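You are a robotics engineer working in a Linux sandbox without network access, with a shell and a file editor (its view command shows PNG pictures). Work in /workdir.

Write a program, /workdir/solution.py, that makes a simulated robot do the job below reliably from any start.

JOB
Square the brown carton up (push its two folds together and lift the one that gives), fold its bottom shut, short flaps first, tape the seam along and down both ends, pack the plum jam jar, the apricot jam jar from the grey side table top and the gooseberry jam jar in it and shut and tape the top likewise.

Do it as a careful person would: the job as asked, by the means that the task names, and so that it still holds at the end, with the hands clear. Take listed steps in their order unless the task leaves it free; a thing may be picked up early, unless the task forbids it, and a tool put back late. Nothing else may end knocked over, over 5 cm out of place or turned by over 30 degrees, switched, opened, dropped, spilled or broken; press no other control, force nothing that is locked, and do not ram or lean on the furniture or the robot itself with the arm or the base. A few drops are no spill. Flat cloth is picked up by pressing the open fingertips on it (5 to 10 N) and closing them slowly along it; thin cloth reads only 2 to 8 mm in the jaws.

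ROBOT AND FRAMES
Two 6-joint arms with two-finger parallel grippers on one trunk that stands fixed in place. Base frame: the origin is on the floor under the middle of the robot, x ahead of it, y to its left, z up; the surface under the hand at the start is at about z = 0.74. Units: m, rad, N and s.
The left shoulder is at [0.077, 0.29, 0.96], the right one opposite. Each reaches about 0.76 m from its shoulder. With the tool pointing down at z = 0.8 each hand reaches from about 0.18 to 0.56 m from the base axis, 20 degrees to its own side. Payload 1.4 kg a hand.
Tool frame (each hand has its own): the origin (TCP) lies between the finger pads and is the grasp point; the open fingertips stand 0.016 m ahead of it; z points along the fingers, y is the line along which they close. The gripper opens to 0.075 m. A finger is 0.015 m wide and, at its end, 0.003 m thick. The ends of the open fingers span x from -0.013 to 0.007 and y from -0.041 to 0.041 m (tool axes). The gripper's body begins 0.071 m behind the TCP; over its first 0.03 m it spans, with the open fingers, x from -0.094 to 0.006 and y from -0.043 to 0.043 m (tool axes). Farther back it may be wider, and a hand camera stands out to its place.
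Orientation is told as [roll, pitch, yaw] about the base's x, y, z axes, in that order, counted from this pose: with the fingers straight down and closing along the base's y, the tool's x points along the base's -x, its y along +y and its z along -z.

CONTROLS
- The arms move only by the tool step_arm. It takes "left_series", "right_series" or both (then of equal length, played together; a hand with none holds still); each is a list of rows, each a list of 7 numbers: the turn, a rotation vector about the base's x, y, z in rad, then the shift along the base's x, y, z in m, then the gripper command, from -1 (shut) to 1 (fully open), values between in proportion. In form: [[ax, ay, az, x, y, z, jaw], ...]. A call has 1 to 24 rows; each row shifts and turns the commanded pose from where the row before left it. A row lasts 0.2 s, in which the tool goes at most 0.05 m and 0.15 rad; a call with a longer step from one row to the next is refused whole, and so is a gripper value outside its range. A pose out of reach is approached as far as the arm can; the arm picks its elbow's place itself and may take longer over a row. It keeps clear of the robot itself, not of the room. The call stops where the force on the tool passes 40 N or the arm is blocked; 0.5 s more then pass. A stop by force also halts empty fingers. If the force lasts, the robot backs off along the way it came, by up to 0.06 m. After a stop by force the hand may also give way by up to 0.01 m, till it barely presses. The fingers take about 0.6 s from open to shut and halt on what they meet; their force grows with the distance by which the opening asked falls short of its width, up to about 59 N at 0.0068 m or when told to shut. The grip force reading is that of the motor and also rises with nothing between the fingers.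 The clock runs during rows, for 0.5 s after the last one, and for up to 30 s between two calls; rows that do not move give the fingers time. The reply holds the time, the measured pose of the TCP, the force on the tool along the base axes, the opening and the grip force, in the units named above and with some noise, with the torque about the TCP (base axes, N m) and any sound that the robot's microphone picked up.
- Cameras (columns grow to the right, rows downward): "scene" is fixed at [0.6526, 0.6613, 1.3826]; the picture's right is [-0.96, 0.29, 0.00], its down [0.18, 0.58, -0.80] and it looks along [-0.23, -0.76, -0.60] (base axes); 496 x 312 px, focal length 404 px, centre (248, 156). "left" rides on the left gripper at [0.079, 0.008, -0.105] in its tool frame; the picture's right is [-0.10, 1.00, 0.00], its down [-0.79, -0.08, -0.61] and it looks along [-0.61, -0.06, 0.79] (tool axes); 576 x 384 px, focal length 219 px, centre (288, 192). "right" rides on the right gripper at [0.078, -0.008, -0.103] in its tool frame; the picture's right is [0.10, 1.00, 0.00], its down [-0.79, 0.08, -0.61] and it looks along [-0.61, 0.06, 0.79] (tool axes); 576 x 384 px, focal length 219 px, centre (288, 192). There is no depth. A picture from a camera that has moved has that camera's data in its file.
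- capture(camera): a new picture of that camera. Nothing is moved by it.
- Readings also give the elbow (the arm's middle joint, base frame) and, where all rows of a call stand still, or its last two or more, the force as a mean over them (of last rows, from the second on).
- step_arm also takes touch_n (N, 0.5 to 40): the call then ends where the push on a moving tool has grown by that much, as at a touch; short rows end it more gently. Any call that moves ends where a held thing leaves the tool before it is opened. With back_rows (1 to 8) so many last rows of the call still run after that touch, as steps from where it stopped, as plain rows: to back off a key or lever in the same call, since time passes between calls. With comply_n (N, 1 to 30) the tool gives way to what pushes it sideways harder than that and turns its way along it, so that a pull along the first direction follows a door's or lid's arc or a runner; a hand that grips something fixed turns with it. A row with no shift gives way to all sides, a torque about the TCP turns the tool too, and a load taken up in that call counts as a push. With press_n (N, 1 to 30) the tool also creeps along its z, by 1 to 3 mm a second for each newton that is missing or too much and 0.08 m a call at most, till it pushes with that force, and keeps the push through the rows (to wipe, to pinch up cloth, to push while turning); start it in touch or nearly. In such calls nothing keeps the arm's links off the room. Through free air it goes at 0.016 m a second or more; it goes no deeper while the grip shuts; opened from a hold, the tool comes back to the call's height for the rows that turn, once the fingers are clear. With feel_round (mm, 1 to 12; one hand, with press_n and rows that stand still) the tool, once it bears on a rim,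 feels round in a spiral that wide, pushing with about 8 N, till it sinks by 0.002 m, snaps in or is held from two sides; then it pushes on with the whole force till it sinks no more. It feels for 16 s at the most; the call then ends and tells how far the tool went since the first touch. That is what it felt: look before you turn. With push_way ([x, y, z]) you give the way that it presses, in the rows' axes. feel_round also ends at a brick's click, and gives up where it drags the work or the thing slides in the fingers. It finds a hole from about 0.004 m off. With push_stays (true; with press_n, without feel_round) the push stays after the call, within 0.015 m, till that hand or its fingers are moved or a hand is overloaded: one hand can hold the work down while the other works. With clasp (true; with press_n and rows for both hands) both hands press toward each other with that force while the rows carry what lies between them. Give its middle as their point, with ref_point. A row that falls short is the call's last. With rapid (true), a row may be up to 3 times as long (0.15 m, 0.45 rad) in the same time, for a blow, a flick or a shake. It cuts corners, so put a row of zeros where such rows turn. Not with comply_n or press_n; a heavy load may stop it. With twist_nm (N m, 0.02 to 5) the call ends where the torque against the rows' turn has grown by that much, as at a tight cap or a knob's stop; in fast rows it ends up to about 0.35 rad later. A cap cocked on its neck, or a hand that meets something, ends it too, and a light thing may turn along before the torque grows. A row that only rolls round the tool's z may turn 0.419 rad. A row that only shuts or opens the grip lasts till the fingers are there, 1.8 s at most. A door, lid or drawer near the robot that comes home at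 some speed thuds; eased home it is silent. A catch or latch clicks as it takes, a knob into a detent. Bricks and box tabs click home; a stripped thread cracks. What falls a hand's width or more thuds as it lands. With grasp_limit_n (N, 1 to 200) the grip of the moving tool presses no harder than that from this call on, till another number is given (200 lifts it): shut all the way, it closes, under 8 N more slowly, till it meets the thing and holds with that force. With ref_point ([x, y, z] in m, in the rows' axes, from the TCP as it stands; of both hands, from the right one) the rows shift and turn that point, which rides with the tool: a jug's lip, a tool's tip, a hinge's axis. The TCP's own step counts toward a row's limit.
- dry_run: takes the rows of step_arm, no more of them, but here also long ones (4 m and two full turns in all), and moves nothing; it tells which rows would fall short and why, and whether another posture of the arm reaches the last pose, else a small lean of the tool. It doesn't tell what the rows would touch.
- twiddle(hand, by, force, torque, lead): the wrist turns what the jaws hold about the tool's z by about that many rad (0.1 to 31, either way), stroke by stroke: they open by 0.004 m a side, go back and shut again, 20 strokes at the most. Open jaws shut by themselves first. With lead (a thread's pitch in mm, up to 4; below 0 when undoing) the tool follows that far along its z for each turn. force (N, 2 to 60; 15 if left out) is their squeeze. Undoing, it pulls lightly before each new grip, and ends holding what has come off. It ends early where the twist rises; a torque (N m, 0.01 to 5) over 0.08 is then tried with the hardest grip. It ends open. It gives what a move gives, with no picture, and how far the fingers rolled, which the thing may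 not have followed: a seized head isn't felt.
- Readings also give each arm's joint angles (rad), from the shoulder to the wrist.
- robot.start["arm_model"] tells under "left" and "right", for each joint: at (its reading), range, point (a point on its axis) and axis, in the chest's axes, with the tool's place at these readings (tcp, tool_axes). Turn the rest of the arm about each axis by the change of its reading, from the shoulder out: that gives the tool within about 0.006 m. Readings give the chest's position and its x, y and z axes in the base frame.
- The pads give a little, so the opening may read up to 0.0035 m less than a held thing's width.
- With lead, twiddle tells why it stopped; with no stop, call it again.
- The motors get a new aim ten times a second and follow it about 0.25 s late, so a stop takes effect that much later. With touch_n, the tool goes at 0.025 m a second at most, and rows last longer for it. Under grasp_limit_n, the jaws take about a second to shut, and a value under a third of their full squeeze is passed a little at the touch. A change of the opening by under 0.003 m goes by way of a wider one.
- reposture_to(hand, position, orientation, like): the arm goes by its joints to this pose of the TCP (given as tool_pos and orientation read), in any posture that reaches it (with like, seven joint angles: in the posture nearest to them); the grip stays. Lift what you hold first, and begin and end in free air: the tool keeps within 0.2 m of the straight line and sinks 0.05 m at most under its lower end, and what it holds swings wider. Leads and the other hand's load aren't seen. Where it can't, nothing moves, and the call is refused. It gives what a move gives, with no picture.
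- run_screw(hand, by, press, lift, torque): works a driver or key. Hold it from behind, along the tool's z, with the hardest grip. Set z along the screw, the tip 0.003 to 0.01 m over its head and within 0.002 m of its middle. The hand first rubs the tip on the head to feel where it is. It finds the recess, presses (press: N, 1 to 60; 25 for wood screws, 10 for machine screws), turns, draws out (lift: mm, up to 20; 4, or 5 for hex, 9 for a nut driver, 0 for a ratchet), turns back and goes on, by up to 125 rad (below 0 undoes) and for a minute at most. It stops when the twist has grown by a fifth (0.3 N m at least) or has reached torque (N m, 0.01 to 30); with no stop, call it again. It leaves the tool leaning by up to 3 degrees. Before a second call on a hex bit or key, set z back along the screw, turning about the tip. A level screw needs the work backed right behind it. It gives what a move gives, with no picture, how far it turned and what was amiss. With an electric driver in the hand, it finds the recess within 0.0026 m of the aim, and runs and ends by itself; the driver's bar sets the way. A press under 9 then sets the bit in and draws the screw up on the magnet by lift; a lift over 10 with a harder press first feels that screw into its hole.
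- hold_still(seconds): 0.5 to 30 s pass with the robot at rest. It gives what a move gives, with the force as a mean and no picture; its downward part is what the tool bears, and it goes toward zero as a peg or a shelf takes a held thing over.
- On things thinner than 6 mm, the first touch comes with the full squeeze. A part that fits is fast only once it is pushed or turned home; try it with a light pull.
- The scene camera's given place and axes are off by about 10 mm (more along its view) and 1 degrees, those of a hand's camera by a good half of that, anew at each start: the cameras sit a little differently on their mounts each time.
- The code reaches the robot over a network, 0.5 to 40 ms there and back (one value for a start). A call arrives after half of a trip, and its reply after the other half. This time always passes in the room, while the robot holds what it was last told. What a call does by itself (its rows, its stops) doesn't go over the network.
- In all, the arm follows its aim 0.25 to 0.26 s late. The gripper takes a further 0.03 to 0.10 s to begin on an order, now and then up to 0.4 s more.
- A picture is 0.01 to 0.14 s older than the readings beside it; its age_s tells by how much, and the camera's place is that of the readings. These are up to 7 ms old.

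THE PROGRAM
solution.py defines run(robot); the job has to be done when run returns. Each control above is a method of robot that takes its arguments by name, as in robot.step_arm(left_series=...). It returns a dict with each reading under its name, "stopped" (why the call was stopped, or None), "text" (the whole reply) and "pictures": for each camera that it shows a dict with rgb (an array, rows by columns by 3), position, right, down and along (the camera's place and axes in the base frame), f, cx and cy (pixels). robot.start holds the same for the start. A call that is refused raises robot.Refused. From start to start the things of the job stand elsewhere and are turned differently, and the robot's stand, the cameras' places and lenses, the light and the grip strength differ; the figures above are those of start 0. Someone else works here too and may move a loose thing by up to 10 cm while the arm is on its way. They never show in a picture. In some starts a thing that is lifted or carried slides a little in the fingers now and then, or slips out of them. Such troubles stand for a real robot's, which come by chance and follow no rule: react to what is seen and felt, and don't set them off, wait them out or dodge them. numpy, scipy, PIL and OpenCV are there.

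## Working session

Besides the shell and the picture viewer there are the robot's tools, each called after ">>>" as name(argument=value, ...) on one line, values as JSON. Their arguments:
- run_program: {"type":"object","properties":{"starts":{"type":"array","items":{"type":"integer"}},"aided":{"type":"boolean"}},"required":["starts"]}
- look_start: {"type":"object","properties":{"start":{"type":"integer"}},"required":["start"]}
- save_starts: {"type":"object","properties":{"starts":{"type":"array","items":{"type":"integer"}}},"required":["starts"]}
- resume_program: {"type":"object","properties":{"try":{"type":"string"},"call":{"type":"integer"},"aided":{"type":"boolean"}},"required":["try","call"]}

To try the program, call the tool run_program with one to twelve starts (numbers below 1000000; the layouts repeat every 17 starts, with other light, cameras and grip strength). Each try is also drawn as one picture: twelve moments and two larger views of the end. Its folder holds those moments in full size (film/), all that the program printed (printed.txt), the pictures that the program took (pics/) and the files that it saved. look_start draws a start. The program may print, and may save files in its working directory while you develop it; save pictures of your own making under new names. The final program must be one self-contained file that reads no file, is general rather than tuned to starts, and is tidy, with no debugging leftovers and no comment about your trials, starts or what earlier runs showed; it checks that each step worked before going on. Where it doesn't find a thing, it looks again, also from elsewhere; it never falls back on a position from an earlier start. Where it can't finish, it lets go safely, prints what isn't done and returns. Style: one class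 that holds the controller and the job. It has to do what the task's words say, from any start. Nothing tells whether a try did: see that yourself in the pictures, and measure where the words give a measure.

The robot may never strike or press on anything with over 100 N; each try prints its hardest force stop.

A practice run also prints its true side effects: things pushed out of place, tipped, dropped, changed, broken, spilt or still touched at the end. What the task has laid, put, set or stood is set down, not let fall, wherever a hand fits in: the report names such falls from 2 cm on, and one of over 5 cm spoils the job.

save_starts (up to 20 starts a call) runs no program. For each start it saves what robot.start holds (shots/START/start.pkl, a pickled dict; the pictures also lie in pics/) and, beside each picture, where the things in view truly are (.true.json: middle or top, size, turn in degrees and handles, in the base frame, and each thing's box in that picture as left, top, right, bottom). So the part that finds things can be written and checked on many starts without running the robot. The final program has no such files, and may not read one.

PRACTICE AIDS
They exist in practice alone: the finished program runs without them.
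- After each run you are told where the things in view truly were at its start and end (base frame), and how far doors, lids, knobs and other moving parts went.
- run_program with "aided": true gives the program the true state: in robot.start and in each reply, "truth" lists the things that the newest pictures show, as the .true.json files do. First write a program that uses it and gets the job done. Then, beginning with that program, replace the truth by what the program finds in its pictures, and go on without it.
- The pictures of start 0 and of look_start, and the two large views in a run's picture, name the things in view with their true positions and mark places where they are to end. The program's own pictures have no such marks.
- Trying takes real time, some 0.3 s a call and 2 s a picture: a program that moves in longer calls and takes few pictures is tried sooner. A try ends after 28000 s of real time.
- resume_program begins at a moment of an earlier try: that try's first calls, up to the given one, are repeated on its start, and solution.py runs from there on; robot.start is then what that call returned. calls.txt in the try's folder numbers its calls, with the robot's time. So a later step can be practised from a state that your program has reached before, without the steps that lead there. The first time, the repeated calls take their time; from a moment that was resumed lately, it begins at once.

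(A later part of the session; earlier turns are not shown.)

```bash
cd /workdir; cat src/b_*.py; cat src/k_*.py
```

```text
# ---------------------------------------------------------------- the carton

LONG, SHORT, DEEP, CARD, FLAP = 0.2, 0.14, 0.096, 0.004, 0.07
FLAT, SQUARE, SPRINGBACK = np.radians(2), np.radians(87.5), 0.57
WALLS = ('front', 'left', 'back', 'right')


def carton_panels(opening, flaps=None):
    """Panels by name as (origin, axes, low, high), in the frame of the front wall's outer face:
    x along the wall, y toward the top flaps, z into the carton. Flaps are named by wall and end."""
    rise = SHORT * vec(-np.cos(opening), 0, np.sin(opening))
    corners = [vec(-LONG / 2, 0, CARD), vec(LONG / 2, 0, CARD)]
    corners += [corners[1] + rise, corners[0] + rise]
    panels = {}
    for i, wall in enumerate(WALLS):
        a, b = corners[i], corners[(i + 1) % 4]
        along, half = unit(b - a), np.linalg.norm(b - a) / 2
        inward = vec(-along[2], 0, along[0])
        panels[wall] = ((a + b) / 2, np.column_stack([along, Y, inward]),
                        vec(-half, -DEEP / 2, -CARD), vec(half, DEEP / 2, 0))
        crease, inset = (DEEP / 2 - CARD, 0.004) if i % 2 else (DEEP / 2, 0.003)
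        for end, s in (('bottom', -1), ('top', 1)):
            angle = np.asarray((flaps or {}).get((wall, end), 0.0))[..., None]
            out = s * Y * np.cos(angle) + inward * np.sin(angle)
            face = inward * np.cos(angle) - s * Y * np.sin(angle)
            panels[wall, end] = ((a + b) / 2 + s * crease * Y - inward * CARD / 2, np.stack([along + 0 * out, out, face], -1),
                                 vec(inset - half, 0, -CARD / 2), vec(half - inset, FLAP, CARD / 2))
    return panels


def carton_pieces(opening, flaps):
    """The eight corners of each panel."""
    ends = np.array(list(product((0, 1), repeat=3)))
    return np.array([origin + np.where(ends, high, low) @ axes.T for origin, axes, low, high in carton_panels(opening, flaps).values()])


def flat_marks():
    """Points on the rim and the slots of the flat carton's upper layer, with the outward direction at each."""
    def top(u):
        return 2 * CARD + min(LONG / 2 - u, SHORT) * FLAT
    edges = [((-0.24, -0.044), (-0.24, 0.044), -X, False), ((0.1, -0.042), (0.1, 0.042), X, False)]
    for s in (-1, 1):
        edges += [((-0.235, s * 0.118), (-0.045, s * 0.118), s * Y, False),
                  ((-0.237, s * 0.052), (-0.237, s * 0.116), -X, False),
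                  ((0.096, s * 0.052), (0.096, s * 0.11), X, False),
                  ((-0.043, s * 0.052), (-0.043, s * 0.116), X, True),
                  ((-0.036, s * 0.052), (-0.036, s * 0.11), -X, True)]
    marks = [((u, v, top(u)), outward, slot) for a, b, outward, slot in edges
             for u, v in np.linspace(a, b, int(np.linalg.norm(np.subtract(a, b)) / 0.005))]
    return [np.array(column) for column in zip(*marks)]


# ---------------------------------------------------------------- the tape gun

# The gun's axes: x from the handle to the nose, y toward the roll, z up as it lies.
ROLL, ROLLER, ROLLER_RADIUS = vec(0.035, 0.007, 0), vec(0.142, -0.05, 0), 0.012
GUN_BALLS = np.array([(*(ROLL + 0.028 * heading(a)), 0.031) for a in np.arange(6) * np.pi / 3]
                     + [(*(ROLLER + z * UP), 0.014) for z in (-0.016, 0.016)] + [(0.11, -0.04, 0, 0.026)]
                     + [(x, -0.018, 0, 0.019) for x in (-0.138, -0.11, -0.08, -0.05)])
GUN_GRIP, GUN_IN_TOOL = vec(-0.042, -0.018, -0.006), np.diag([1.0, -1, -1])
GUN_LEVEL = TABLE + 0.029
RED_PARTS = (disc(ROLL + 0.025 * UP, 0.037), np.transpose(grid((-0.152, -0.028), (-0.029, -0.007), (-0.016, 0.016))))


def gun_distance(Q):
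    return np.minimum.reduce([post_distance(Q, ROLL, 0.055, 0.029), box_distance(Q, vec(-0.153, -0.03, -0.03), vec(0, -0.006, 0.019)),
                              box_distance(Q, vec(0.08, -0.062, -0.03), vec(0.154, -0.02, 0.027))])


# ---------------------------------------------------------------- the leaflet

# Its axes: x along its foot, y away from the robot, z up, from the middle of its foot.
COUNTER, LEAFLET_WIDTH, LEAFLET_RISE = 0.9, 0.42, vec(0, 0.161, 0.265)

DRAWINGS = np.array([(x, *(s * unit(LEAFLET_RISE))[1:]) for x0, s0, w, h in (
    (-0.157, 0.197, 0.032, 0.015), (-0.055, 0.198, 0.034, 0.008), (0.15, 0.246, 0.024, 0.008), (-0.052, 0.094, 0.022, 0.007),
    (0.049, 0.076, 0.035, 0.017), (0.151, 0.07, 0.038, 0.025)) for x, s in product(x0 + vec(-w, 0, w), s0 + vec(-h, h))])
PAPER = np.array([(x, *(s * unit(LEAFLET_RISE))[1:]) for x, s in product(np.linspace(-0.2, 0.2, 9), (0.016, 0.137, 0.284))])


def counter_distance(Q):
    """Distance from the counter, which stands against the table's near edge. Q counts from where its face meets that edge."""
    return box_distance(Q, vec(-2, -2, -1), vec(0.008, 0, COUNTER - TABLE + 0.006))


def leaflet_distance(Q):
    """Distance from the leaflet with its stand, and from the wall behind."""
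    board = np.maximum.reduce([np.abs(Q[..., 0]) - LEAFLET_WIDTH / 2, Q[..., 2] - LEAFLET_RISE[2], Q @ unit(np.cross(X, LEAFLET_RISE))])
    return np.minimum(board, 0.2 - Q[..., 1])


# ---------------------------------------------------------------- the jars

JARS = ('plum', 'apricot', 'gooseberry')
JAR_RADIUS, JAR_HEIGHT, LID_RADIUS, LID_HEIGHT = 0.0255, 0.062, 0.024, 0.012

# Ways to hold a jar: the lean of the fingers, the height of the grip and how far it is short of the middle.
HOLDS = ((0.0, 0.045, 0), (0.4, 0.043, 0), (0.7, 0.04, 0), (0.9, 0.04, 0), (1.05, 0.045, 0.002),
         (1.15, 0.055, 0.005), (1.15, 0.055, 0.012), (1.15, 0.055, 0.019))

# Places in the carton, in the order of packing: along the seam, across it, and the way the hand's camera points.
# They leave one end free, so that its flap can be folded deep.
SLOTS = ((0.068, 0.014, 0.0), (0.0, 0.014, 0.0), (0.041, -0.04, np.pi / 2))


# ---------------------------------------------------------------- pictures

# Colours against a picture's own grey: the range of hue (degrees) and the least strength.
COLOURS = {'card': (35, 72, 0.22), 'tape': (50, 76, 0.66), 'red': (-6, 22, 0.42), 'lid': (71, 87, 0.28),
           'plum': (-45, -8, 0.22), 'apricot': (33, 72, 0.6), 'gooseberry': (89, 110, 0.3)}


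def coloured(view):
    """The view with each pixel's warmth, grey level, hue and strength of colour."""
    rgb = cv2.GaussianBlur(view['rgb'].astype(np.float32), (0, 0), 0.5)
    tint = -np.diff(np.log(rgb + 4), axis=2)
    pale = (rgb.min(2) > 80) & (rgb.max(2) < 250) & (np.abs(tint) < (0.15, 0.3)).all(2)
    tint -= np.median(tint[pale], 0) if pale.any() else 0
    return {**view, 'warm': rgb[..., 0] - rgb[..., 2], 'grey': rgb.mean(2), 'strength': np.hypot(tint[..., 0], tint[..., 1]),
            'hue': np.degrees(bearing(tint)), 'evidence': {}}


def evidence(view, colour):
    """For each pixel: 1 where it has the colour, -1 where it is pale, 0 where something else may hide the colour."""
    if colour not in view['evidence']:
        low, high, least = COLOURS[colour]
        strong = np.clip((view['strength'] - least) / 0.08 + 0.5, 0, 1) * (view['hue'] > low) * (view['hue'] < high) * (view['grey'] > 28)
        pale = np.clip((0.22 - view['strength']) / 0.08 + 0.5, 0, 1) * np.clip((view['grey'] - 80) / 40, 0, 1)
        jam = sum(np.maximum(evidence(view, name), 0) for name in JARS) * (np.abs(view['hue'] - 78) > 11) if colour == 'lid' else 0
        pixels = np.dstack(np.meshgrid(*(np.arange(n) + 0.5 for n in strong.shape[::-1])))
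        view['evidence'][colour] = ((strong - pale - jam) * in_sight(view, pixels, 1)).astype(np.float32)
    return view['evidence'][colour]


def votes(view, colour, P):
    """The mean evidence for a colour at sets of points."""
    image = evidence(view, colour)
    columns, rows = np.moveaxis(np.clip(project(view, P), 0, np.subtract(image.shape[::-1], 1)).astype(int), -1, 0)
    return image[rows, columns].mean(-1)


def outline(view, pieces):
    """A mask of where some convex pieces, each given by its corners, show in a view."""
    mask = np.zeros(view['rgb'].shape[:2], np.uint8)
    for corners in pieces:
        pixels = project(view, corners) - 0.5
        if np.abs(pixels).max() < 2000:
            cv2.fillConvexPoly(mask, cv2.convexHull(np.int32(pixels * 16)), 1, cv2.LINE_8, 4)
    return mask


def covered(views, colour, pieces):
    """The evidence for a colour within the outline of some pieces."""
    masks = [outline(view, pieces) for view in views]
    return sum(cv2.mean(evidence(view, colour), mask)[0] * cv2.countNonZero(mask) for view, mask in zip(views, masks))


def agreement(views, colour, pieces):
    """The share of the telling pixels within the outline of some pieces that have the colour; 0 if there are few."""
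    values = np.concatenate([evidence(view, colour)[outline(view, pieces) > 0] for view in views])
    return values[values > 0].sum() / (np.abs(values).sum() + 0.02 * len(values) + 3)


def project(view, P):
    d = (P - view['place']) @ view['axes']
    return d[..., :2] / np.maximum(d[..., 2:], 1e-3) * view['f'] + view['centre']


def rays(view, pixels):
    d = (np.asarray(pixels, float) - view['centre']) / view['f']
    return np.concatenate([d, np.ones(d.shape[:-1] + (1,))], -1) @ view['axes'].T


def onto_level(view, pixels, height):
    d = rays(view, pixels)
    return view['place'] + d * (height - view['place'][2]) / np.minimum(d[..., 2:], -1e-6)


def sample(image, pixels):
    return map_coordinates(image, [pixels[..., 1] - 0.5, pixels[..., 0] - 0.5], order=1, mode='nearest')


def in_sight(view, pixels, border=4):
    """Which pixels lie in the picture and are not covered by the camera's own hand."""
    u, v = pixels[..., 0], pixels[..., 1]
    columns, rows = 2 * view['centre']
    seen = (u > border) & (u < columns - border) & (v > border) & (v < rows - border)
    if view['name'] in HANDS:
        spread = np.abs(u - 288) - view['width'] * 750
        seen &= ~((v > 148) & (spread < np.minimum(12 + (v - 148) * 0.85, 115))
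                  & ((spread > -14 - (v - 148) * 0.1) | (v > 240)))
    return seen


def edge_normals(view, P, along, outward):
    """Pixels of points on edges, and the unit normals there that point the outward way."""
    pixels = project(view, P)
    normals = unit(project(view, P + 1e-3 * along) - pixels)[:, ::-1] * (-1, 1)
    return pixels, normals * np.sign(np.sum((project(view, P + 1e-3 * outward) - pixels) * normals, 1))[:, None]


def steepest_drop(image, pixels, normals, reach):
    """Where along each normal the image falls most within reach, and by how much."""
    steps = np.arange(-reach - 1.25, reach + 1.26, 0.25)
    profile = sample(image, pixels[:, None] + steps[:, None] * normals[:, None])
    drop = profile[:, :-8] - profile[:, 8:]
    i, k = np.arange(len(drop)), drop[:, 1:-1].argmax(1) + 1
    bend = np.maximum(2 * drop[i, k] - drop[i, k + 1] - drop[i, k - 1], 1e-6)
    shift = steps[k + 4] + np.clip(0.125 * (drop[i, k + 1] - drop[i, k - 1]) / bend, -0.2, 0.2)
    return pixels + shift[:, None] * normals, drop[i, k]


def softened(residuals, scale):
    """Residuals whose squares grow only slowly beyond scale, so that strays count little."""
    return np.sign(residuals) * np.sqrt(np.log1p((residuals / scale) ** 2))


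def fingertip_pixels(views):
    """The two open fingertips, from pictures in which only the background changes."""
    grey = np.percentile([v['rgb'][125:215, 190:386].astype(np.float32).mean(2) for v in views], 70, axis=0)
    grey = cv2.resize(grey, None, fx=8, fy=8, interpolation=cv2.INTER_CUBIC)
    tips = []
    for left in (0, 98):
        part = grey[:, left * 8:(left + 98) * 8]
        level = (np.percentile(part[-100:], 20) + np.median(part[:160])) / 2
        for _ in range(2):
            labels = cv2.connectedComponents((part < level).astype(np.uint8))[1]
            if not labels[-1].any():
                return None
            rows, columns = np.nonzero(labels == np.bincount(labels[-1][labels[-1] > 0]).argmax())
            row = rows.min()
            column = columns[rows < row + 16].mean()
            if row < 40 or not 30 < column < 750:
                return None
            c = int(column)
            level = (np.percentile(part[row + 30:row + 70, c - 20:c + 20], 10)
                     + np.median(part[row - 40:row - 16, c - 30:c + 30])) / 2
        tips.append((190 + left + (column + 0.5) / 8, 125 + row / 8))
    return np.array(tips)

    # ------------------------------------------------------------ the job

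    def nearer(self, point):
        return min(HANDS, key=lambda hand: np.linalg.norm(self.aimed(hand)[0] - point))

    def recover(self, hands=HANDS):
        """Get clear after a step that failed, and set down what is held. Both hands stop pushing at once."""
        for hand in hands:
            if self.held[hand] and self.held[hand]['name'] == 'carton':
                self.let_go(hand)
            self.aim[hand], self.trim[hand] = self.joints(hand), np.zeros(6)
        self.stay(3, pushes={hand: np.zeros(3) for hand in hands})
        for hand in hands:
            self.withdraw(hand)
        self.idle = {hand for hand in hands if not self.held[hand]}
        for hand in hands:
            if self.held[hand]:
                self.put_back(hand)

    def persist(self, step, look, tries=3, hands=HANDS):
        """Do a step. If it fails, get clear, look at how things are now and do it again."""
        for attempt in range(tries):
            try:
                if attempt:
                    self.recover(hands)
                    look()
                return step()
            except Unfinished as trouble:
                if attempt == tries - 1:
                    raise
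                print(f'Trying again: {trouble}.'); self.trouble(trouble)

    def stand_at_station(self, end, within=0.012):
        """Stand the carton with one end up where both hands can work on it."""
        for _ in range(5):
            upright = self.axes[2, 1] * (1 if end == 'top' else -1)
            askew = (bearing(self.axes[:, 0]) - self.station[1] + np.pi / 2) % np.pi - np.pi / 2
            if upright > 0.9 and np.linalg.norm((self.middle() - self.station[0])[:2]) < within and abs(askew) < 5 * within:
                return
            if upright < -0.9:
                self.turn_over()
            else:
                self.carry_carton(end, *self.station)
            self.refind_carton()
        raise Unfinished(f'the carton could not be stood {end} up')

    def shut_and_tape(self, end):
        """Fold the flaps of one end, short ones first, and tape the seam. Over the jars only one short flap can be folded deep."""
        upright = max(self.flaps.get((wall, end), 0) for wall in ('front', 'back')) < 0.45
        if upright:
            self.stand_at_station(end, 0.025)
            self.fold_short()
            self.refind_carton(); self.ck('short')
            for hand in ('right',) if self.packed else ('right', 'left'):
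                self.park('left')
                self.overfold(self.upper_flaps()[0][hand])
                self.refind_carton()
        self.persist(self.ready_gun, self.refind_gun); self.ck('overfolded')
        self.fold_long(self.upper_flaps()[0]['left'] if self.packed and upright else None)
        self.refind_carton(('right', 'right')); self.ck('long')
        self.persist(self.take_gun, self.ready_gun, hands=('right',))
        self.tape_seam()
        self.put_back('right'); self.ck('laid')
        self.check_tape()

    def refind_for_packing(self, name):
        self.refind_carton()
        if name not in self.packed:
            self.refind_jar(name, self.nearer(self.jars[name]))

    def steps(self):
        """The job's steps: what each is called, the step itself, how to look before another try, and how many tries it has."""
        return [('finding the things', self.find_things, lambda: None, 3),
                ('turning the tape gun to hand', self.ready_gun, self.refind_gun, 3),
                ('squaring the carton', self.square_up, self.refind_carton, 6),
                ('standing it bottom up', partial(self.stand_at_station, 'bottom'), self.refind_carton, 4),
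                ('shutting and taping the bottom', partial(self.shut_and_tape, 'bottom'), self.refind_carton, 4),
                ('turning the carton over', partial(self.stand_at_station, 'top'), self.refind_carton, 4),
                *[(f'packing the {name} jam jar', partial(self.pack_jar, name), partial(self.refind_for_packing, name), 6)
                  for name in JARS],
                ('looking at the packed carton', self.refind_carton, lambda: None, 2),
                ('shutting and taping the top', partial(self.shut_and_tape, 'top'), self.refind_carton, 4)]

    def work(self):
        """Do the job. Where it can't be finished, let go safely and tell what is left."""
        steps = self.steps()
        try:
            while steps:
                self.persist(*steps[0][1:]); self.ck(steps[0][0])
                del steps[0]
            print(f'Done: the carton holds {len(self.packed)} jars and is taped at both ends.')
        except (Unfinished, self.robot.Refused) as trouble:
            print(f'Stopped: {trouble}. Not done: {", ".join(step[0] for step in steps)}.'); self.trouble(trouble)
        for finish in [self.recover] * bool(steps) + [partial(self.park, hand) for hand in HANDS]:
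            try:
                finish()
            except (Unfinished, self.robot.Refused) as trouble:
                print(f'The hands may not be clear: {trouble}.')


def run(robot):
    CartonPacker(robot).work()
```

```bash
cd /workdir; cat src/f_*.py src/g_*.py src/h_*.py
```

```text
    # ------------------------------------------------------------ the tape gun

    def note_gun(self, middle, axes):
        self.gun = middle, axes
        self.obstacles['gun'] = lambda P: gun_distance((P - middle) @ axes)

    def gun_grips(self, middles, axes):
        """Poses over and round the handle of a gun that lies in any number of ways."""
        return (middles + axes @ GUN_GRIP)[:, None] + vec(0.07, 0)[:, None] * UP, (axes @ GUN_IN_TOOL)[:, None]

    def ready_gun(self):
        """Drag the gun by its roll till it lies out of the way, with its handle handy."""
        for _ in range(4):
            self.refind_gun()
            middle, axes = self.gun
            roll, outline = middle + axes @ ROLL, (GUN_BALLS[:, :3] - ROLL) @ axes.T
            x, y, angle = grid(np.arange(-0.15, 0.16, 0.03), np.arange(-0.15, 0.16, 0.03), np.arange(-1.95, 2, 0.15))
            by = np.column_stack([x, y, 0 * x])
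            share = np.linspace(0.2, 1, 5)[:, None, None]
            swept = (roll + share * by)[:, :, None] + outline @ np.swapaxes(turn(share * angle[:, None] * UP), -1, -2)
            room = np.min([distance(swept) for name, distance in self.obstacles.items() if name != 'gun'], 0) - GUN_BALLS[:, 3]
            apart = (self.carton_distance(swept) - GUN_BALLS[:, 3]).min(2)
            cost = 3 * np.hypot(x, y) + 0.15 * np.abs(angle) + 10 * np.maximum(0.06 - apart[-1], 0)
            cost += 10 * np.maximum(0.16 - (self.off_station(swept[-1]) - GUN_BALLS[:, 3]).min(1), 0)
            cost += 9 * ((room.min((0, 2)) < 0.015) | (apart.min(0) < 0.02) | (self.inside_strip(roll + by) < 0.04))
            cost += 30 * np.maximum(0.015 - (trunk_distance(swept[-1] + 0.07 * UP) - GUN_BALLS[:, 3]).min(1), 0)
            cost -= 0.5 * (np.hypot(x, y) + np.abs(angle) < 0.01)
            turned = turn(angle[:, None] * UP) @ axes
            i = self.choose('the tape gun', 'right', *self.gun_grips(roll + by - turned @ ROLL, turned), cost, 0.056, ignore=['gun', 'arm'])
            if np.hypot(x[i], y[i]) + abs(angle[i]) < 0.01:
                return
            self.drag('gun', roll + 0.025 * UP, by[i], angle[i], 4.0, 0.05, pinch=True)
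            self.note_gun(roll + by[i] - turned[i] @ ROLL, turned[i])
        raise Unfinished('the tape gun could not be turned to hand')

    def take_gun(self):
        """Grip the lying gun by its handle and lift it."""
        def grip():
            return self.gun[0] + self.gun[1] @ GUN_GRIP, self.gun[1] @ GUN_IN_TOOL.T

        was, R = grip()
        self.travel('right', was + 0.07 * UP, R, jaw=0.5)
        if not self.spot_gun([self.look('right')]):
            self.confirm_gun('right')
        p, R = grip(); print('     regrip',f((p-was)*1000,1))
        if np.linalg.norm(p - was) > 0.02:
            raise Slipped('the tape gun is not where it was')
        self.go(right=[(p + 0.05 * UP, R), (p, R)], step=0.012)
        self.settle('right')
        self.stay(6, jaws={'right': -1.0}); self.show('right')
        if not 0.016 < self.width('right') < 0.03:
            raise Slipped('the fingers missed the handle of the tape gun')
        middle, roller = (GUN_IN_TOOL @ (point - GUN_GRIP) for point in (vec(0.03, -0.005, 0), ROLLER))
        self.take_up('right', 'gun', 4.0, middle, roller, np.column_stack([(GUN_BALLS[:, :3] - GUN_GRIP) @ GUN_IN_TOOL.T, GUN_BALLS[:, 3]]))
        self.shift('right', 0.06 * UP, step=0.008)

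    def gun_pose(self, roller, way, lean):
        """Tool pose with the roller at a place and the gun's handle raised by lean from the way it is drawn."""
        R = frame(np.cross(UP, way), x=-np.cos(lean) * way - np.sin(lean) * UP) @ GUN_IN_TOOL.T
        return roller - R @ self.held['right']['point'], R

    def roller(self):
        p, R = self.pose('right')
        return p + R @ self.held['right']['point']

    def plan_steadying(self, top, way, gun_postures):
        """Poses that bring one pad of the left hand down on the far flap, clear of the passing gun."""
        across = np.cross(way, UP)
        azimuth, tilt, roll, along = grid(bearing(-across) + np.arange(-0.2, 0.91, 0.1), np.arange(0.6, 1.15, 0.1),
                                          (-np.pi / 2, np.pi / 2), (0.0, 0.02, 0.04, 0.06, 0.075))
        R = leaning(azimuth, tilt, roll)
        upper = np.sign(R[:, 2, 1, None]) * Y * 0.0375
        p = top + along[:, None] * way + 0.052 * across - spin(R, TIP + upper)
        lower = (p + spin(R, TIP - upper * 1.1) - top) @ across - 0.01 * np.abs(R[:, :, 0] @ across)
        p = np.repeat(p[:, None], len(gun_postures), 1)
        i = self.choose('the far flap, beside the gun,', 'left', p, R[:, None], 9 * (lower < SHORT / 2 + CARD + 0.004) + 3 * np.abs(along - 0.04), 0.075, 0.02,
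                        ignore=['carton'], other=gun_postures)
        print('steady',f(np.r_[azimuth[i]-bearing(-across),tilt[i],roll[i],along[i],lower[i]],3))
        return [(p[i, 0] + 0.02 * UP + 0.012 * across, R[i]), (p[i, 0] + 0.008 * UP, R[i]), (p[i, 0], R[i])]

    def tape_seam(self):
        """Draw one strip up the end wall, along the seam and down the other end wall."""
        top, way = self.seam()
        radius, half, press = ROLLER_RADIUS, LONG / 2 + CARD, 6.0

        def pose(x, z, lean):
            return self.gun_pose(top + x * way + z * UP, way, np.radians(lean))

        def draw(x, z, lean, push=None, step=0.005, rest=0, counter=None):
            pushes = {} if push is None else {'right': push[0] * way + push[1] * UP}
            paths = {'right': [pose(x, z, lean)]}
            if counter is not None:
                pushes['left'], paths['left'] = counter[0] * way + counter[1] * UP, [self.aimed('left')]
            self.go(**paths, step=step, swing=0.05, pushes=pushes, rest=rest); Taper(self,top,way).rep('%d %d'%(x*1000,z*1000))
            return (self.roller() - top) @ way, (self.roller() - top) @ UP

        ahead = [(-0.03, radius, 90), (0.01, radius, 80), (0.05, radius, 68), (half, radius, 50), (half + radius, -0.05, 48), (half + 0.045, -0.03, 59)]
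        steadying = self.plan_steadying(top, way, np.array([self.posture('right', *pose(*a)) for a in ahead]))
        start = -half - radius
        self.travel('right', *pose(start - 0.02, -0.05, 97))
        draw(start - 0.006, -0.05, 97)
        self.settle('right')
        for start in start + vec(0, 0.006, 0.012, 0.018):
            draw(start, -0.05, 97, (press, 0), rest=4, counter=(-2, -19))
            if self.exerted('right') @ way > 0.6 * press:
                break
        self.heard.clear()
        wall = draw(start, -0.003, 97, (press, 1))[0]
        if 'rip' not in self.heard:
            draw(wall - 0.03, -0.003, 97, (0, 0), counter=(0, -12))
            raise Unfinished('the tape did not catch on the end wall')
        draw(wall + 0.002, radius + 0.008, 97, (1.2, 0), 0.003)
        edge = wall + radius - 0.004
        draw(edge + 0.006, radius + 0.008, 97, (0.3, 0), 0.003, counter=(0, -12))
        draw(edge + 0.008, radius, 97, (0.3, -press), 0.002)
        level = draw(-0.03, radius, 90)[1]; self.ck('half')
        self.shift('left', -0.04 * self.aimed('left')[1][:, 2], step=0.008, pushes={'left': np.zeros(3)})
        self.travel('left', *steadying[0], jaw=1.0)
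        self.go(left=steadying[1:], step=0.004)
        self.stay(3, pushes={'left': -11 * UP})
        x = draw(half - 0.022, level, 54)[0]
        x = draw(2 * half - 0.032 - x, level, 50)[0]; self.ck('edge')
        draw(x, level, 50, (0, -0.5), rest=2)
        draw(half + radius + 0.004, level, 48, (0, 0), 0.003)
        draw(half + radius + 0.004, -0.012, 47, (0, 0), 0.003)
        self.settle('right', within=0.002)
        draw(half + radius - 0.003, -0.014, 47, (-press, -0.5), 0.001, rest=2, counter=(3, -11))
        wall = draw(half + radius - 0.003, -0.055, 47, (-press, -1))[0]; self.ck('down')
        draw(wall, -0.055, 59)
        draw(wall + 0.006, -0.055, 59, (0, 0), 0.002, rest=2, counter=(0, -11))
        draw(wall + 0.04, -0.03, 59)
        self.go(left=steadying[1::-1], step=0.006, pushes={'left': np.zeros(3)})
        self.park('left')
        self.go(right=[pose(wall + 0.035, 0.05, 59), pose(0.0, 0.06, 65)], step=0.012, swing=0.05)

    def check_tape(self):
        """Look at both ends: the strip has to show along the seam and down the end wall."""
        way = self.seam()[1]
        views = [self.look_at(hand, self.corners()[::5], facing=-SIDE[hand] * way) for hand in HANDS]
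        if not self.spot_carton(views):
            self.refind_carton()
        top, way = self.seam()
        for view in views:
            end = -SIDE[view['name']] * way
            corner, aside = top + (LONG / 2 + CARD) * end, np.linspace(-0.015, 0.015, 5)[:, None, None] * np.cross(way, UP)
            seam, wall = np.linspace(top, corner - 0.01 * end, 12), np.linspace(corner - 0.008 * UP, corner - 0.025 * UP, 6)
            for line in [seam] + [wall] * int(unit(view['place'] - corner) @ end > 0.2):
                taped, shown = (votes(view, colour, line + aside).mean() for colour in ('tape', 'card')); print('     tape',view['name'],len(line),'%.2f %.2f'%(taped,shown),'%.2f'%(unit(view['place'] - corner) @ end))
                if shown > 0.5 and taped < 0.35 * shown:
                    raise Unfinished('the tape does not lie as it should')

    # ------------------------------------------------------------ the jars

    def note_jar(self, name, foot):
        self.jars[name] = foot
        self.obstacles[name] = lambda P: post_distance(P, foot, JAR_RADIUS, foot[2] + JAR_HEIGHT)

    def note_packed(self, name, foot):
        self.jars[name] = foot
        self.packed.add(name)
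        del self.obstacles[name]

    def jar_grips(self, hand, feet, hold):
        """Poses over and round jars at some feet, with level jaws: the number of the foot, places, axes and cost."""
        tilt, height, short = hold
        k, askew = grid(np.arange(len(feet)), np.arange(-0.9, 0.91, 0.3) * (1 if tilt else 2))
        R = leaning(bearing(feet[k] - shoulder(hand)) + askew, tilt, 0)
        p = feet[k] - short * np.cross(R[:, :, 1], UP)
        return k, p[:, None] + (height + vec(0.055, 0))[:, None] * UP, R[:, None], 0.2 * np.abs(askew)

    def plan_take(self, hand, name, hold):
        _, p, R, cost = self.jar_grips(hand, self.jars[name][None], hold)
        score, i = self.best(hand, p, R, cost, 0.075, 0.012, ignore=[name, 'arm'])
        return score, None if i is None else (p[i], R[i, 0])

    def take_jar(self, hand, name, hold):
        """Go for a jar, make sure from above that it still stands there, and lift it."""
        for _ in range(3):
            take = self.plan_take(hand, name, hold)[1]
            if take is None:
                break
            self.travel(hand, take[0][0], take[1], jaw=1.0)
            if self.refind_jar(name, hand) < 0.012:
                break
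        take = self.plan_take(hand, name, hold)[1]
        if take is None:
            raise Slipped(f'the {name} jar has been moved')
        (above, around), R = take
        self.travel(hand, above, R)
        self.go(**{hand: [(around, R)]}, step=0.012)
        self.settle(hand, within=0.002)
        self.stay(5, jaws={hand: -1.0}); self.show(hand)
        if abs(self.width(hand) - 0.05) > 0.005:
            raise Slipped(f'the fingers missed the {name} jar')
        foot = (self.jars[name] - around) @ R
        middle = foot + JAR_HEIGHT / 2 * R[2]
        self.take_up(hand, name, 1.0, middle, foot, (*middle, 0.036))
        self.go(**{hand: [(above, R)]}, step=0.012); self.show(hand)

    def plan_move(self, name, spots, costs):
        """The best way to stand a jar on one of some spots, or None."""
        plans = []
        for hand, hold in product(HANDS, HOLDS):
            score, take = self.plan_take(hand, name, hold)
            if take and len(spots):
                k, p, R, cost = self.jar_grips(hand, spots, hold)
                more, i = self.best(hand, p, R, cost + costs[k], 0.075, ignore=[name, 'arm'])
                if i is not None:
                    plans.append((score + more - 0.3 * hold[0] - 60 * hold[2], (name, hand, hold, spots[k[i]], p[i], R[i, 0])))
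        return max(plans, key=lambda plan: plan[0], default=(0, None))[1]

    def move_jar(self, name, hand, hold, spot, places, R):
        above, around = places; print('move',name,hand,hold,f(self.jars[name],3),f(spot,3),'L',f((spot-self.leaflet[0])@self.leaflet[1],2))
        self.park(OTHER[hand])
        self.take_jar(hand, name, hold)
        self.travel(hand, above, R)
        self.go(**{hand: [(around, R)]}, step=0.008)
        self.release(hand, 0.075)
        self.note_jar(name, spot)
        self.go(**{hand: [(above, R)]})
        self.refind_jar(name, hand)

    def free_spots(self, name):
        """Places on the table where a jar has room."""
        origin, axes, low, high = self.strip
        spots = origin + np.transpose(grid(*(np.arange(a + 0.04, b - 0.03, 0.025) for a, b in zip(low, high)), [0.0])) @ axes.T
        middles = spots + 0.03 * UP
        room = [distance(middles) for other, distance in self.obstacles.items() if other != name] + [self.carton_distance(middles)]
        return spots[np.min(room, 0) > 0.055]

    def plan_packing(self, slot):
        """How high to hold a jar, and poses that take it over the flaps and down into its slot."""
        (top, way), (along, aside, facing) = self.seam(), slot
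        across = np.cross(way, UP)
        foot = vec(*top[:2], TABLE + 2 * CARD) + along * way + aside * across
        inside = foot + 0.3 * (vec(*top[:2], foot[2]) + 0.02 * way - foot)
        height, ease, askew = grid((0.056, 0.061, 0.066), (0.1, 0.2, 0.3), (-0.1, 0, 0.1))
        feet = np.array([inside + 0.177 * UP, inside + 0.13 * UP, inside + 0.09 * UP, foot + 0.045 * UP, foot])
        R = frame(-UP, x=turn((facing + askew)[:, None] * UP) @ way)[:, None]
        R = eased('right', feet, R, (ease[:, None] * vec(1, 0.4, 0, 0, 0))[..., None])
        p = feet + height[:, None, None] * R[..., 2] * -1
        i = self.choose('the inside of the carton', 'right', p, R, 30 * height + ease + np.abs(askew), 0.06, 0.008, ignore=['arm'])
        return height[i], list(zip(p[i], R[i])), foot

    def in_reach(self, name):
        return any(self.plan_take(hand, name, hold)[1] for hand, hold in product(HANDS, HOLDS))

    def fetch_jar(self, name):
        """Stand a jar where the right hand can take it from straight above; first those that bar the way to it."""
        for other in sorted(set(JARS) & set(self.obstacles), key=lambda other: np.linalg.norm(self.jars[other] - self.jars[name])):
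            if other != name and not self.in_reach(name) and self.in_reach(other):
                self.fetch_jar(other)
        spots = self.free_spots(name)
        reach = np.linalg.norm((spots - shoulder('right'))[:, :2], axis=1)
        spots = spots[(reach > 0.28) & (reach < 0.47)]
        tight = np.min([distance(spots + 0.03 * UP) for distance in (*self.obstacles.values(), self.carton_distance)], 0)
        plan = self.plan_move(name, spots, np.linalg.norm(spots - self.jars[name], axis=1) - 12 * np.minimum(tight, 0.1))
        if plan is None:
            raise Unfinished(f'the {name} jar is out of reach')
        self.move_jar(*plan)

    def pack_jar(self, name):
        if name in self.packed:
            return
        height, path, foot = self.plan_packing(SLOTS[len(self.packed)]); print('pack',name,height)
        if np.linalg.norm((self.jars[name] - foot)[:2]) < 0.015:
            self.note_packed(name, foot)
            return
        if self.plan_take('right', name, (0.0, height, 0))[1] is None:
            self.fetch_jar(name)
        self.park('left')
        self.take_jar('right', name, (0.0, height, 0))
        self.travel('right', *path[0])
        self.settle('right', within=0.002)
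        self.go(right=path[1:-1], step=0.01)
        self.settle('right', within=0.0015); self.show('right')
        self.go(right=path[-1:], step=0.007)
        if abs(self.width('right') - 0.05) > 0.005:
            raise Slipped(f'the {self.let_go("right")} slipped out of the fingers')
        self.release('right', 0.06)
        self.note_packed(name, foot)
        self.go(right=path[-2:0:-1], step=0.015)

    # ------------------------------------------------------------ making room

    def note_leaflet(self, foot, axes):
        self.leaflet = foot, axes
        self.obstacles['leaflet'] = lambda P: leaflet_distance((P - foot) @ axes)
        self.note_edge(foot + axes @ vec(-0.39, -0.3, 0), axes)

    def note_edge(self, origin, axes):
        self.edge = origin, axes
        self.obstacles['counter'] = lambda P: counter_distance((P - origin) @ axes)

    def flat_outline(self):
        return self.origin + np.transpose(grid(np.linspace(-0.24, 0.1, 5), np.linspace(-0.118, 0.118, 3), [0.01])) @ self.axes.T

    def note_strip(self):
        """The part of the table that is sure to be there: about where the things lie, from its edge to the leaflet's foot."""
        origin, axes = self.edge
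        carton = disc(self.at(-0.07, 0, 0), DEEP / 2 + FLAP)
        things = ((np.vstack([carton, *self.jars.values(), self.gun[0]]) - origin) @ axes)[:, :2]
        low = np.maximum(things.min(0) - (0.25, 0.04), (-1, 0.003))
        self.strip = origin, axes, low, vec(things[:, 0].max() + 0.07, (self.leaflet[0] - origin) @ axes[:, 1] + 0.03)

    def inside_strip(self, P):
        foot, axes, low, high = self.strip
        return -box_distance(((P - foot) @ axes)[..., :2], low, high)

    def plan_station(self):
        """Where both hands can work on the standing carton: at the right arm's best reach, its seam toward the left
        shoulder, well on the table and with room for the gun before the leaflet."""
        angles = np.radians(np.arange(15, 43))
        spots = (shoulder('right') + 0.42 * np.array([heading(a) for a in angles])) * (1, 1, 0) + TABLE * UP
        ways = unit((shoulder('left') - spots) * (1, 1, 0))
        inside = self.inside_strip(spots + LONG / 2 * ways)
        room = self.obstacles['leaflet'](spots - 0.25 * ways + 0.16 * UP)
        i = np.argmin(np.abs(angles - 0.5) + 10 * np.maximum(0.015 - inside, 0) + 10 * np.maximum(0.04 - room, 0))
        self.station = spots[i], bearing(ways[i]); print('station',np.degrees(angles[i]),f(spots[i],3),'inside %.3f room %.3f'%(inside[i],room[i]))

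    def off_station(self, P):
        """Level distance from the place of the standing carton."""
        half = vec(LONG, SHORT) / 2
        return box_distance(((P - self.station[0]) @ turn(self.station[1] * UP))[..., :2], -half, half)

    def plan_flat(self):
        """The shift that brings the flat carton far enough from the trunk to be squared and stood up."""
        x, y = grid(np.arange(-0.1, 0.31, 0.01), np.arange(-0.2, 0.21, 0.01))
        by = np.column_stack([x, y, 0 * x])
        place, outline = self.origin + by, self.flat_outline() + by[:, None]
        room = np.minimum(self.obstacles['leaflet'](outline) - 0.03, self.obstacles['gun'](outline) - 0.01).min(1)
        room = np.minimum(room, self.obstacles['gun'](outline[:, 1]) - 0.06)
        overhang = 0.02 - np.minimum(self.inside_strip(self.at(-0.02, -0.114, 0) + by), self.inside_strip(self.at(-0.27, 0, 0) + by))
        beyond = np.max([np.linalg.norm((place - shoulder(h))[:, :2], axis=1) for h in HANDS], 0) - 0.7
        cramped = np.maximum(0.465 - place[:, 0], 0.305 - outline[:, 1, 0])
        cost = (np.hypot(x, y) + np.interp(cramped, (0, 0.02, 0.5), (0, 0.03, 2.5)) + 4 * np.maximum(beyond, 0)
                + 20 * np.maximum(-room, 0) + 20 * np.maximum(overhang, 0))
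        return by[cost.argmin()]

    def clear_jars(self, by):
        """Stand the jars aside that are where the carton will be dragged, squared or worked on."""
        zones = [(self.origin + share * by, self.axes, vec(-0.24, -0.118), vec(0.1, 0.118)) for share in (0, 0.5)]
        zones += [(self.origin + by, self.axes, vec(-0.32, -0.14), vec(0.17, 0.14))]
        zones += [(self.station[0], turn(self.station[1] * UP), vec(-0.25, -0.19), vec(0.25, 0.15))]

        def room(P):
            return np.min([box_distance(((P - origin) @ axes)[..., :2], low, high) for origin, axes, low, high in zones], 0)

        def plan(name):
            spots = self.free_spots(name)
            tight = np.min([distance(spots + 0.03 * UP) for other, distance in self.obstacles.items() if other != name], 0)
            far, aside = np.linalg.norm(spots - self.jars[name], axis=1), room(spots)
            costs = 3 * far - 10 * np.minimum(tight, 0.075) + np.clip(50 * (0.045 - aside), 0, 2.5)
            handing = (np.linalg.norm(spots - shoulder('left'), axis=1) < 0.65) & (far > 0.05)
            handing &= not any(self.plan_take('left', name, hold)[1] for hold in HOLDS[:4])
            good = handing | (aside > max(room(self.jars[name]) + 0.015, 0.01))
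            return self.plan_move(name, spots[good], costs[good])

        for _ in range(14):
            in_way = sorted((name for name in JARS if room(self.jars[name]) < 0.03),
                            key=lambda name: -np.linalg.norm(self.jars[name] - shoulder('left')))
            move = next(filter(None, map(plan, in_way)), None)
            if move is None:
                break
            try:
                self.move_jar(*move)
            except Unfinished as trouble:
                print(f'Trying again: {trouble}.'); self.trouble(trouble)
                self.recover()
                self.refind_jar(*move[:2])
        del zones[3]
        if min(room(foot) for foot in self.jars.values()) < 0:
            raise Unfinished('the jars could not be cleared away')

    def place_flat(self):
        for _ in range(6):
            by = self.plan_flat()
            self.clear_jars(by)
            if np.linalg.norm(by) < 0.021:
                return
            by = by / np.ceil(np.linalg.norm(by) / 0.17)
            self.drag('carton', self.at(0.02, 0, 0.01), by + 0.008 * unit(by), 0.0, 4.0, 0.075)
            self.origin = self.origin + by
            self.refind_carton()
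        raise Unfinished('the flat carton could not be dragged into reach')
```

```bash
cd /workdir; cat src/d_*.py; cat solution.py
```

```text
    # ------------------------------------------------------------ squaring and turning the carton

    def at(self, *local):
        return self.origin + self.axes @ vec(*local)

    def feel(self, hand, p, R, point):
        """Press lightly on what lies at a pose. Returns how much higher it is than thought."""
        self.go(**{hand: [(p + 0.005 * UP, R)]}, step=0.008)
        self.go(**{hand: [(p - 0.001 * UP, R)]}, step=0.002, pushes={hand: -3 * UP}, rest=1)
        high = -self.lag(hand, point)[2] - 0.001
        self.go(**{hand: [(p + (high + 0.005) * UP, R)]}, step=0.003, pushes={hand: np.zeros(3)}); print('feel',hand,'%.1f'%(high*1000))
        return np.clip(high, -0.006, 0.008)

    def plan_hook(self, angles, other):
        """Poses at which the lower right finger comes to the free fold and has it at each angle, and that fingertip."""
        u, v = self.axes[:, 0], self.axes[:, 1]
        radii = np.interp(angles, np.radians([20, 60]), [0.135, 0.122])
        arc = np.stack([-LONG / 2 - radii * np.cos(angles) - CARD * np.sin(angles), 0 * angles,
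                        CARD + radii * np.sin(angles) - CARD * np.cos(angles)], 1)
        arc = np.vstack([arc[0] + (-0.02, 0, 0.035), arc[0] + (-0.02, 0, -0.003), arc])
        azimuth, tilt, roll, across = grid(bearing(u) + np.arange(-0.6, 0.61, 0.1), np.arange(0.3, 1.0, 0.05),
                                           (-np.pi / 2, np.pi / 2), (-0.02, -0.01, 0, 0.01))
        R = leaning(azimuth, tilt, roll)
        tip = TIP - np.sign(R[:, 2, 1, None]) * Y * 0.0315
        offset = across[:, None] * v - 0.01 * np.abs(R[:, :, 0] @ u)[:, None] * u - spin(R, tip)
        hook = self.origin + arc @ self.axes.T + offset[:, None]
        cost = 0.8 * np.abs(azimuth - bearing(u)) + 2 * np.abs(tilt - 0.4) + 10 * np.abs(across + 0.02)
        i = self.choose('the free fold', 'right', hook, R[:, None], cost, width=0.06, tips=False, ignore=['carton'],
                        enough=0.015, other=other)
        print('hook',azimuth[i]-bearing(u),tilt[i],across[i])
        return hook[i], R[i], tip[i]

    def plan_pin(self):
        """The pose at which the shut left fingertips touch the edge of the upper short flap."""
        v = self.axes[:, 1]
        azimuth, tilt, roll = grid(bearing(v) + np.arange(-0.3, 0.31, 0.05), np.arange(0.55, 1.0, 0.05), (-np.pi / 2, np.pi / 2))
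        R = leaning(azimuth, tilt, roll)
        edge = self.at(-0.02, -0.114, 0.008) - (np.abs(v @ R[:, :, :2]) @ (0.01, 0.003))[:, None] * v - R @ TIP
        i = self.choose('the lower flap', 'left', edge[:, None] + np.array([0.03 * UP + 0.012 * v, -0.009 * v, 0.012 * v]), R[:, None],
                        2 * np.abs(azimuth - bearing(v)) + 2 * tilt, tips=False, ignore=['carton', 'arm'], enough=0.003)
        print('pin',azimuth[i]-bearing(v),tilt[i])
        return edge[i], R[i]

    def pin_lower_layer(self, edge, R):
        """Set the left fingertips on the narrow strip of the lower flap that the upper one leaves bare."""
        v = self.axes[:, 1]
        if self.opening > FLAT:
            self.travel('left', edge - 0.015 * v + 0.02 * UP, R, jaw=-1.0)
            self.go(left=[(edge - 0.008 * v + 0.002 * UP, R), (edge + 0.004 * v + 0.002 * UP, R), (edge + 0.004 * v - 0.004 * UP, R)], step=0.004)
            return
        self.travel('left', edge + 0.014 * v + 0.03 * UP, R, jaw=-1.0)
        self.confirm_carton('left')
        edge = edge + self.feel('left', edge + 0.014 * v + 0.0052 * UP, R, TIP) * UP
        for _ in range(3):
            self.go(left=[(edge - 0.01 * v + 0.011 * UP, R), (edge - 0.01 * v, R)], step=0.005)
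            self.settle('left', within=0.0007, tries=3); self.show('left')
            self.go(left=[(edge + 0.004 * v, R)], step=0.002)
            self.settle('left', tries=2); self.show('left')
            self.go(left=[(edge + 0.0055 * v - 0.004 * UP, R)], step=0.0015); self.show('left')
            self.stay(4, pushes={'left': -7 * UP + 0.7 * v}); self.show('left'); self.spy('left')
            sunk = 0.004 + self.lag('left')[2]; print('sunk',sunk)
            if 0 < sunk < 0.0048:
                return
            self.stay(2, pushes={'left': np.zeros(3)})
            self.shift('left', 0.012 * UP - 0.003 * v, step=0.004)
            edge = edge + 0.004 * v
        raise Slipped('the lower flap could not be held')

    def push_fold(self):
        """Hold the lower layer, lift the free fold and push it toward the other one, so far that it springs back to square."""
        u, v, pin = self.axes[:, 0], self.axes[:, 1], self.plan_pin()
        shares = vec(0, 0, 0.025, 0.05, 0.08, 0.11, 0.15, 0.22, 0.33, 0.44, 0.55, 0.66, 0.78, 0.89, 1)
        angles = self.opening + (np.radians(135) - self.opening) * shares
        hook, R, tip = self.plan_hook(angles, self.posture('left', *pin))
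        self.travel('right', hook[0], R, jaw=0.6)
        self.confirm_carton('right')
        if self.opening == FLAT:
            hook = hook + self.feel('right', hook[1], R, tip) * UP
        self.go(right=[(hook[1] + 0.003 * UP, R)], step=0.005)
        self.settle('right', tries=2)
        self.pin_lower_layer(*pin)
        self.stay(4, pushes={'left': -14 * UP + v})
        self.go(right=[(hook[2], R)], step=0.003)
        slid = 0.0
        for p, angle in zip(hook[2:], angles):
            force = np.interp(angle, np.radians([20, 35, 60, 90]), [5.0, 4.0, 2.5, 1.5])
            self.go(right=[(p + slid * u, R)], step=0.004 + 0.003 * angle, rest=int(angle < 0.4),
                    pushes={'right': force * (u - (angle > 1.5) * UP), 'left': -14 * UP + v - 0.3 * force * u}); self.show('right',pt=tip); self.show('left')
            if angle < 0.4:
                slid -= self.lag('right', tip) @ u; print('slid %.1f'%(slid*1000))
            if slid > 0.025:
                break
        else:
            self.robot.hold_still(seconds=20)
            self.go(right=[(p + slid * u, R) for p in hook[-2:1 + np.searchsorted(angles, 1.4):-1]], step=0.015, pushes={'right': np.zeros(3)})
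            self.opening = np.pi / 2
        self.shift('right', -0.04 * u + 0.02 * UP, pushes={'right': np.zeros(3)})
        self.stay(2, pushes={'left': np.zeros(3)})
        self.shift('left', -0.03 * v + 0.02 * UP, step=0.008)

    def square_up(self):
        if self.opening == FLAT:
            self.place_flat(); self.ck('placed')
        if self.opening < np.radians(82):
            self.push_fold()
            self.refind_carton(); self.ck('opened')
        if self.opening < np.radians(82):
            raise Unfinished('the carton sprang back')
        self.square = True

    def middle(self):
        return self.at(-SHORT / 2 * np.cos(self.opening), 0, CARD + SHORT / 2 * np.sin(self.opening))

    def panel(self, name):
        """Middle of a flap's crease (or of a wall), and the directions along, outward and to its inner face."""
        origin, axes = carton_panels(self.opening, self.flaps)[name][:2]
        return self.at(*origin), self.axes @ axes

    def corners(self):
        return self.origin + np.vstack(carton_pieces(self.opening, self.flaps)) @ self.axes.T

    def flap_grips(self, hand, name):
        """Poses at which the fingers can pinch a flap by its edge, and their costs."""
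        crease, axes = self.panel(name)
        along, out, inner = axes.T
        askew, flip, aside = (a[:, None] for a in grid(np.arange(-0.9, 0.91, 0.1), (-1, 1), (-0.03, 0, 0.03)))
        p, R = crease + 0.055 * out + aside * along, frame(np.tan(askew) * along - out, y=flip * inner)
        shape = hand_balls(hand, 0.056)
        free = (self.carton_distance(p[:, None] + shape[:, :3] @ np.swapaxes(R, 1, 2)) - shape[:, 3]).min(1) > 0.003
        return p[free], R[free], (0.5 * np.abs(askew) + 3 * np.abs(aside))[free, 0]

    def carry_carton(self, end, spot, direction):
        """Take the carton by a flap of one end and stand it with that end up, at a spot, its long side in a direction."""
        middle, corners = self.middle(), self.corners()
        out = self.axes[:, 1] * (1 if end == 'top' else -1)
        rise = np.arccos(np.clip(out[2], -1, 1)) * unit(np.cross(out, UP))
        risen = vec(0, 0.25, 0.5, 0.75, 1, 1, 1)[:, None]
        lift = vec(0, 0.012, 0.025, 0.03, 0.03, 0.02, 0) * (0 if self.packed else 1 if out[2] < 0.7 else 0.5)
        nearest = (direction - bearing(turn(rise) @ self.axes[:, 0]) + np.pi / 2) % np.pi - np.pi / 2
        holds = [(wall, 0.0) for wall in WALLS]
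        if abs(out[2]) < 0.5:
            holds += product([max(WALLS, key=lambda wall: self.panel(wall)[0][2])], (0.15, 0.3, 0.45, 0.6))
        plans = []
        for yaw, moved in product((nearest, nearest - np.sign(nearest) * np.pi), (vec(0, 0, 0, 0.2, 0.6, 1, 1), vec(0, 0.1, 0.4, 0.7, 0.9, 1, 1))):
            M = turn(moved[:, None] * yaw * UP) @ turn(risen * rise)
            swung = (corners - middle) @ np.swapaxes(M, 1, 2)
            centres = middle + moved[:, None] * (vec(*spot[:2], 0) - middle)
            centres[:, 2] = TABLE + lift - swung[..., 2].min(1)
            squeeze = min([0.015] + [distance(centres[1:, None] + swung[1:]).min() for distance in self.obstacles.values()])
            for hand, (wall, ahead) in product(HANDS, holds):
                p, R, cost = self.flap_grips(hand, (wall, end))
                places, turns = centres + spin(M, p[:, None] - middle), M @ R[:, None]
                ends = places[:, [0, -1]] - 0.042 * turns[:, [0, -1]][..., 2]
                backed = eased(hand, ends, turns[:, [0, -1]])
                backed[:, 0], turns[:, 0] = (turn(ahead * unit(rise)) @ a[:, 0] for a in (backed, turns))
                places = np.concatenate([ends[:, :1], places, ends[:, 1:]], 1)
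                turns = np.concatenate([backed[:, :1], turns, backed[:, 1:]], 1)
                score, i = self.best(hand, places, turns, cost + 0.2 * abs(yaw) + 0.4 * (wall in WALLS[1::2])
                                     + 2 * ahead - 30 * squeeze, 0.05, ignore=['carton', 'arm'])
                if i is not None:
                    plans.append((score, hand, list(zip(places[i], turns[i])), M[-1], centres[-1]))
        if not plans:
            raise Unfinished('no flap to carry the carton by is in reach')
        score, hand, path, M, centre = max(plans, key=lambda plan: plan[0]); print('carry',hand,'%.2f'%score)
        self.park(OTHER[hand])
        self.travel(hand, *path[0], jaw=0.5)
        self.confirm_carton(hand)
        self.go(**{hand: path[1:2]}, step=0.01)
        self.stay(6, jaws={hand: -1.0}); self.show(hand)
        if self.width(hand) < 0.0005:
            raise Slipped('the fingers missed the flap')
        self.take_up(hand, 'carton', 0.0, TIP, TIP, [])
        self.go(**{hand: path[2:-2]}, step=0.012, swing=0.06)
        self.go(**{hand: path[-2:-1]}, step=0.005)
        self.release(hand, 0.056)
        self.origin, self.axes = centre + M @ (self.origin - middle), M @ self.axes
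        self.go(**{hand: path[-1:]}, step=0.01)

    def turn_over(self):
        """Lift the carton between two fingertips on its long sides, below and beside its centre of gravity,
        so that it swings most of the way round, and roll it down onto its bottom."""
        top, way = self.seam()
        across, spot = np.cross(way, UP), vec(*top[:2], TABLE)
        stages = np.array([(0.04, 0.046, 0.018, 0), (0.04, 0.046, 0, 0), (0.065, 0.202, 0, 0.5), (0.065, 0.186, 0, 0.5),
                           (0.015, 0.181, 0, 0.75), (-0.04, 0.155, 0, 1), (-0.045, 0.122, 0, 1), (-0.045, 0.122, 0.022, 1)])
        pivots = spot + stages[:, :1] * way + stages[:, 1:2] * UP
        paths, other, toward = {}, None, {'left': -across, 'right': across}
        for hand in HANDS:
            R = leaning(*grid(np.arange(-np.pi, np.pi, 0.15), np.arange(0.5, 1.5, 0.1), np.arange(-np.pi, np.pi, np.pi / 6)))
            shape = hand_balls(hand, 0)
            R = R[(((shape[:, :3] - TIP) @ np.swapaxes(R, 1, 2)) @ toward[hand] + shape[:, 3]).max(1) < -0.004]
            k, rolled = grid(np.arange(len(R)), (0, -0.3, 0.3, -0.6, 0.6))
            R = turn(rolled[:, None, None] * stages[:, 3:] * across) @ R[k, None]
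            off = SHORT / 2 + CARD + 0.008 * np.abs(R[..., 0] @ across) + stages[:, 2]
            p = pivots - off[..., None] * toward[hand] - R @ TIP
            cost = np.abs(R[:, 0, :, 2] @ toward[hand] - 0.75) + 2 * np.abs(np.abs(R[:, 0, :, 0] @ across) - 0.3) + np.abs(rolled)
            i = self.choose('a long wall', hand, p, R, cost, ignore=['carton'] + ['arm'] * (other is None), other=other)
            paths[hand], other = list(zip(p[i], R[i])), self.posture(hand, p[i], R[i]); print('tip',hand,rolled[i],f(R[i,0,:,2]@np.column_stack([way,across,UP]),2),f(R[i,0,:,1]@np.column_stack([way,across,UP]),2))
        for hand in HANDS:
            self.travel(hand, *paths[hand][0], jaw=-1.0)
        self.confirm_carton('right')
        self.go(**{h: paths[h][1:2] for h in HANDS}, step=0.006)
        self.settle(*HANDS, within=0.003, tries=2)
        self.stay(4, pushes={h: 4 * toward[h] for h in HANDS}); self.show(*HANDS)
        self.go(**{h: paths[h][2:3] for h in HANDS}, step=0.008, rest=5); self.show(*HANDS); self.spy('left')
        self.go(**{h: paths[h][3:-1] for h in HANDS}, step=0.006, rest=1); self.show(*HANDS); self.spy('left')
        self.stay(2, pushes={h: np.zeros(3) for h in HANDS})
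        self.go(**{h: paths[h][-1:] for h in HANDS}, step=0.008)
        M = turn(np.pi * across)
        self.origin, self.axes = spot + M @ (self.origin - top), M @ self.axes
import os; os.environ['OMP_NUM_THREADS']=os.environ['OPENBLAS_NUM_THREADS']='1'
import sys; sys.path.insert(0,'/workdir')
from dev import *
cv2.setNumThreads(1)
def run(robot):
    QUIET[0]=True; SPY[0]=2
    s=Dev(robot)
    try:
        s.fold_short()
    except Exception as e:
        say('CRASH',repr(e),' '.join('%s:%d'%(x.name,x.lineno) for x in traceback.extract_tb(sys.exc_info()[2])[1:]),'call',s.robot.n)
```

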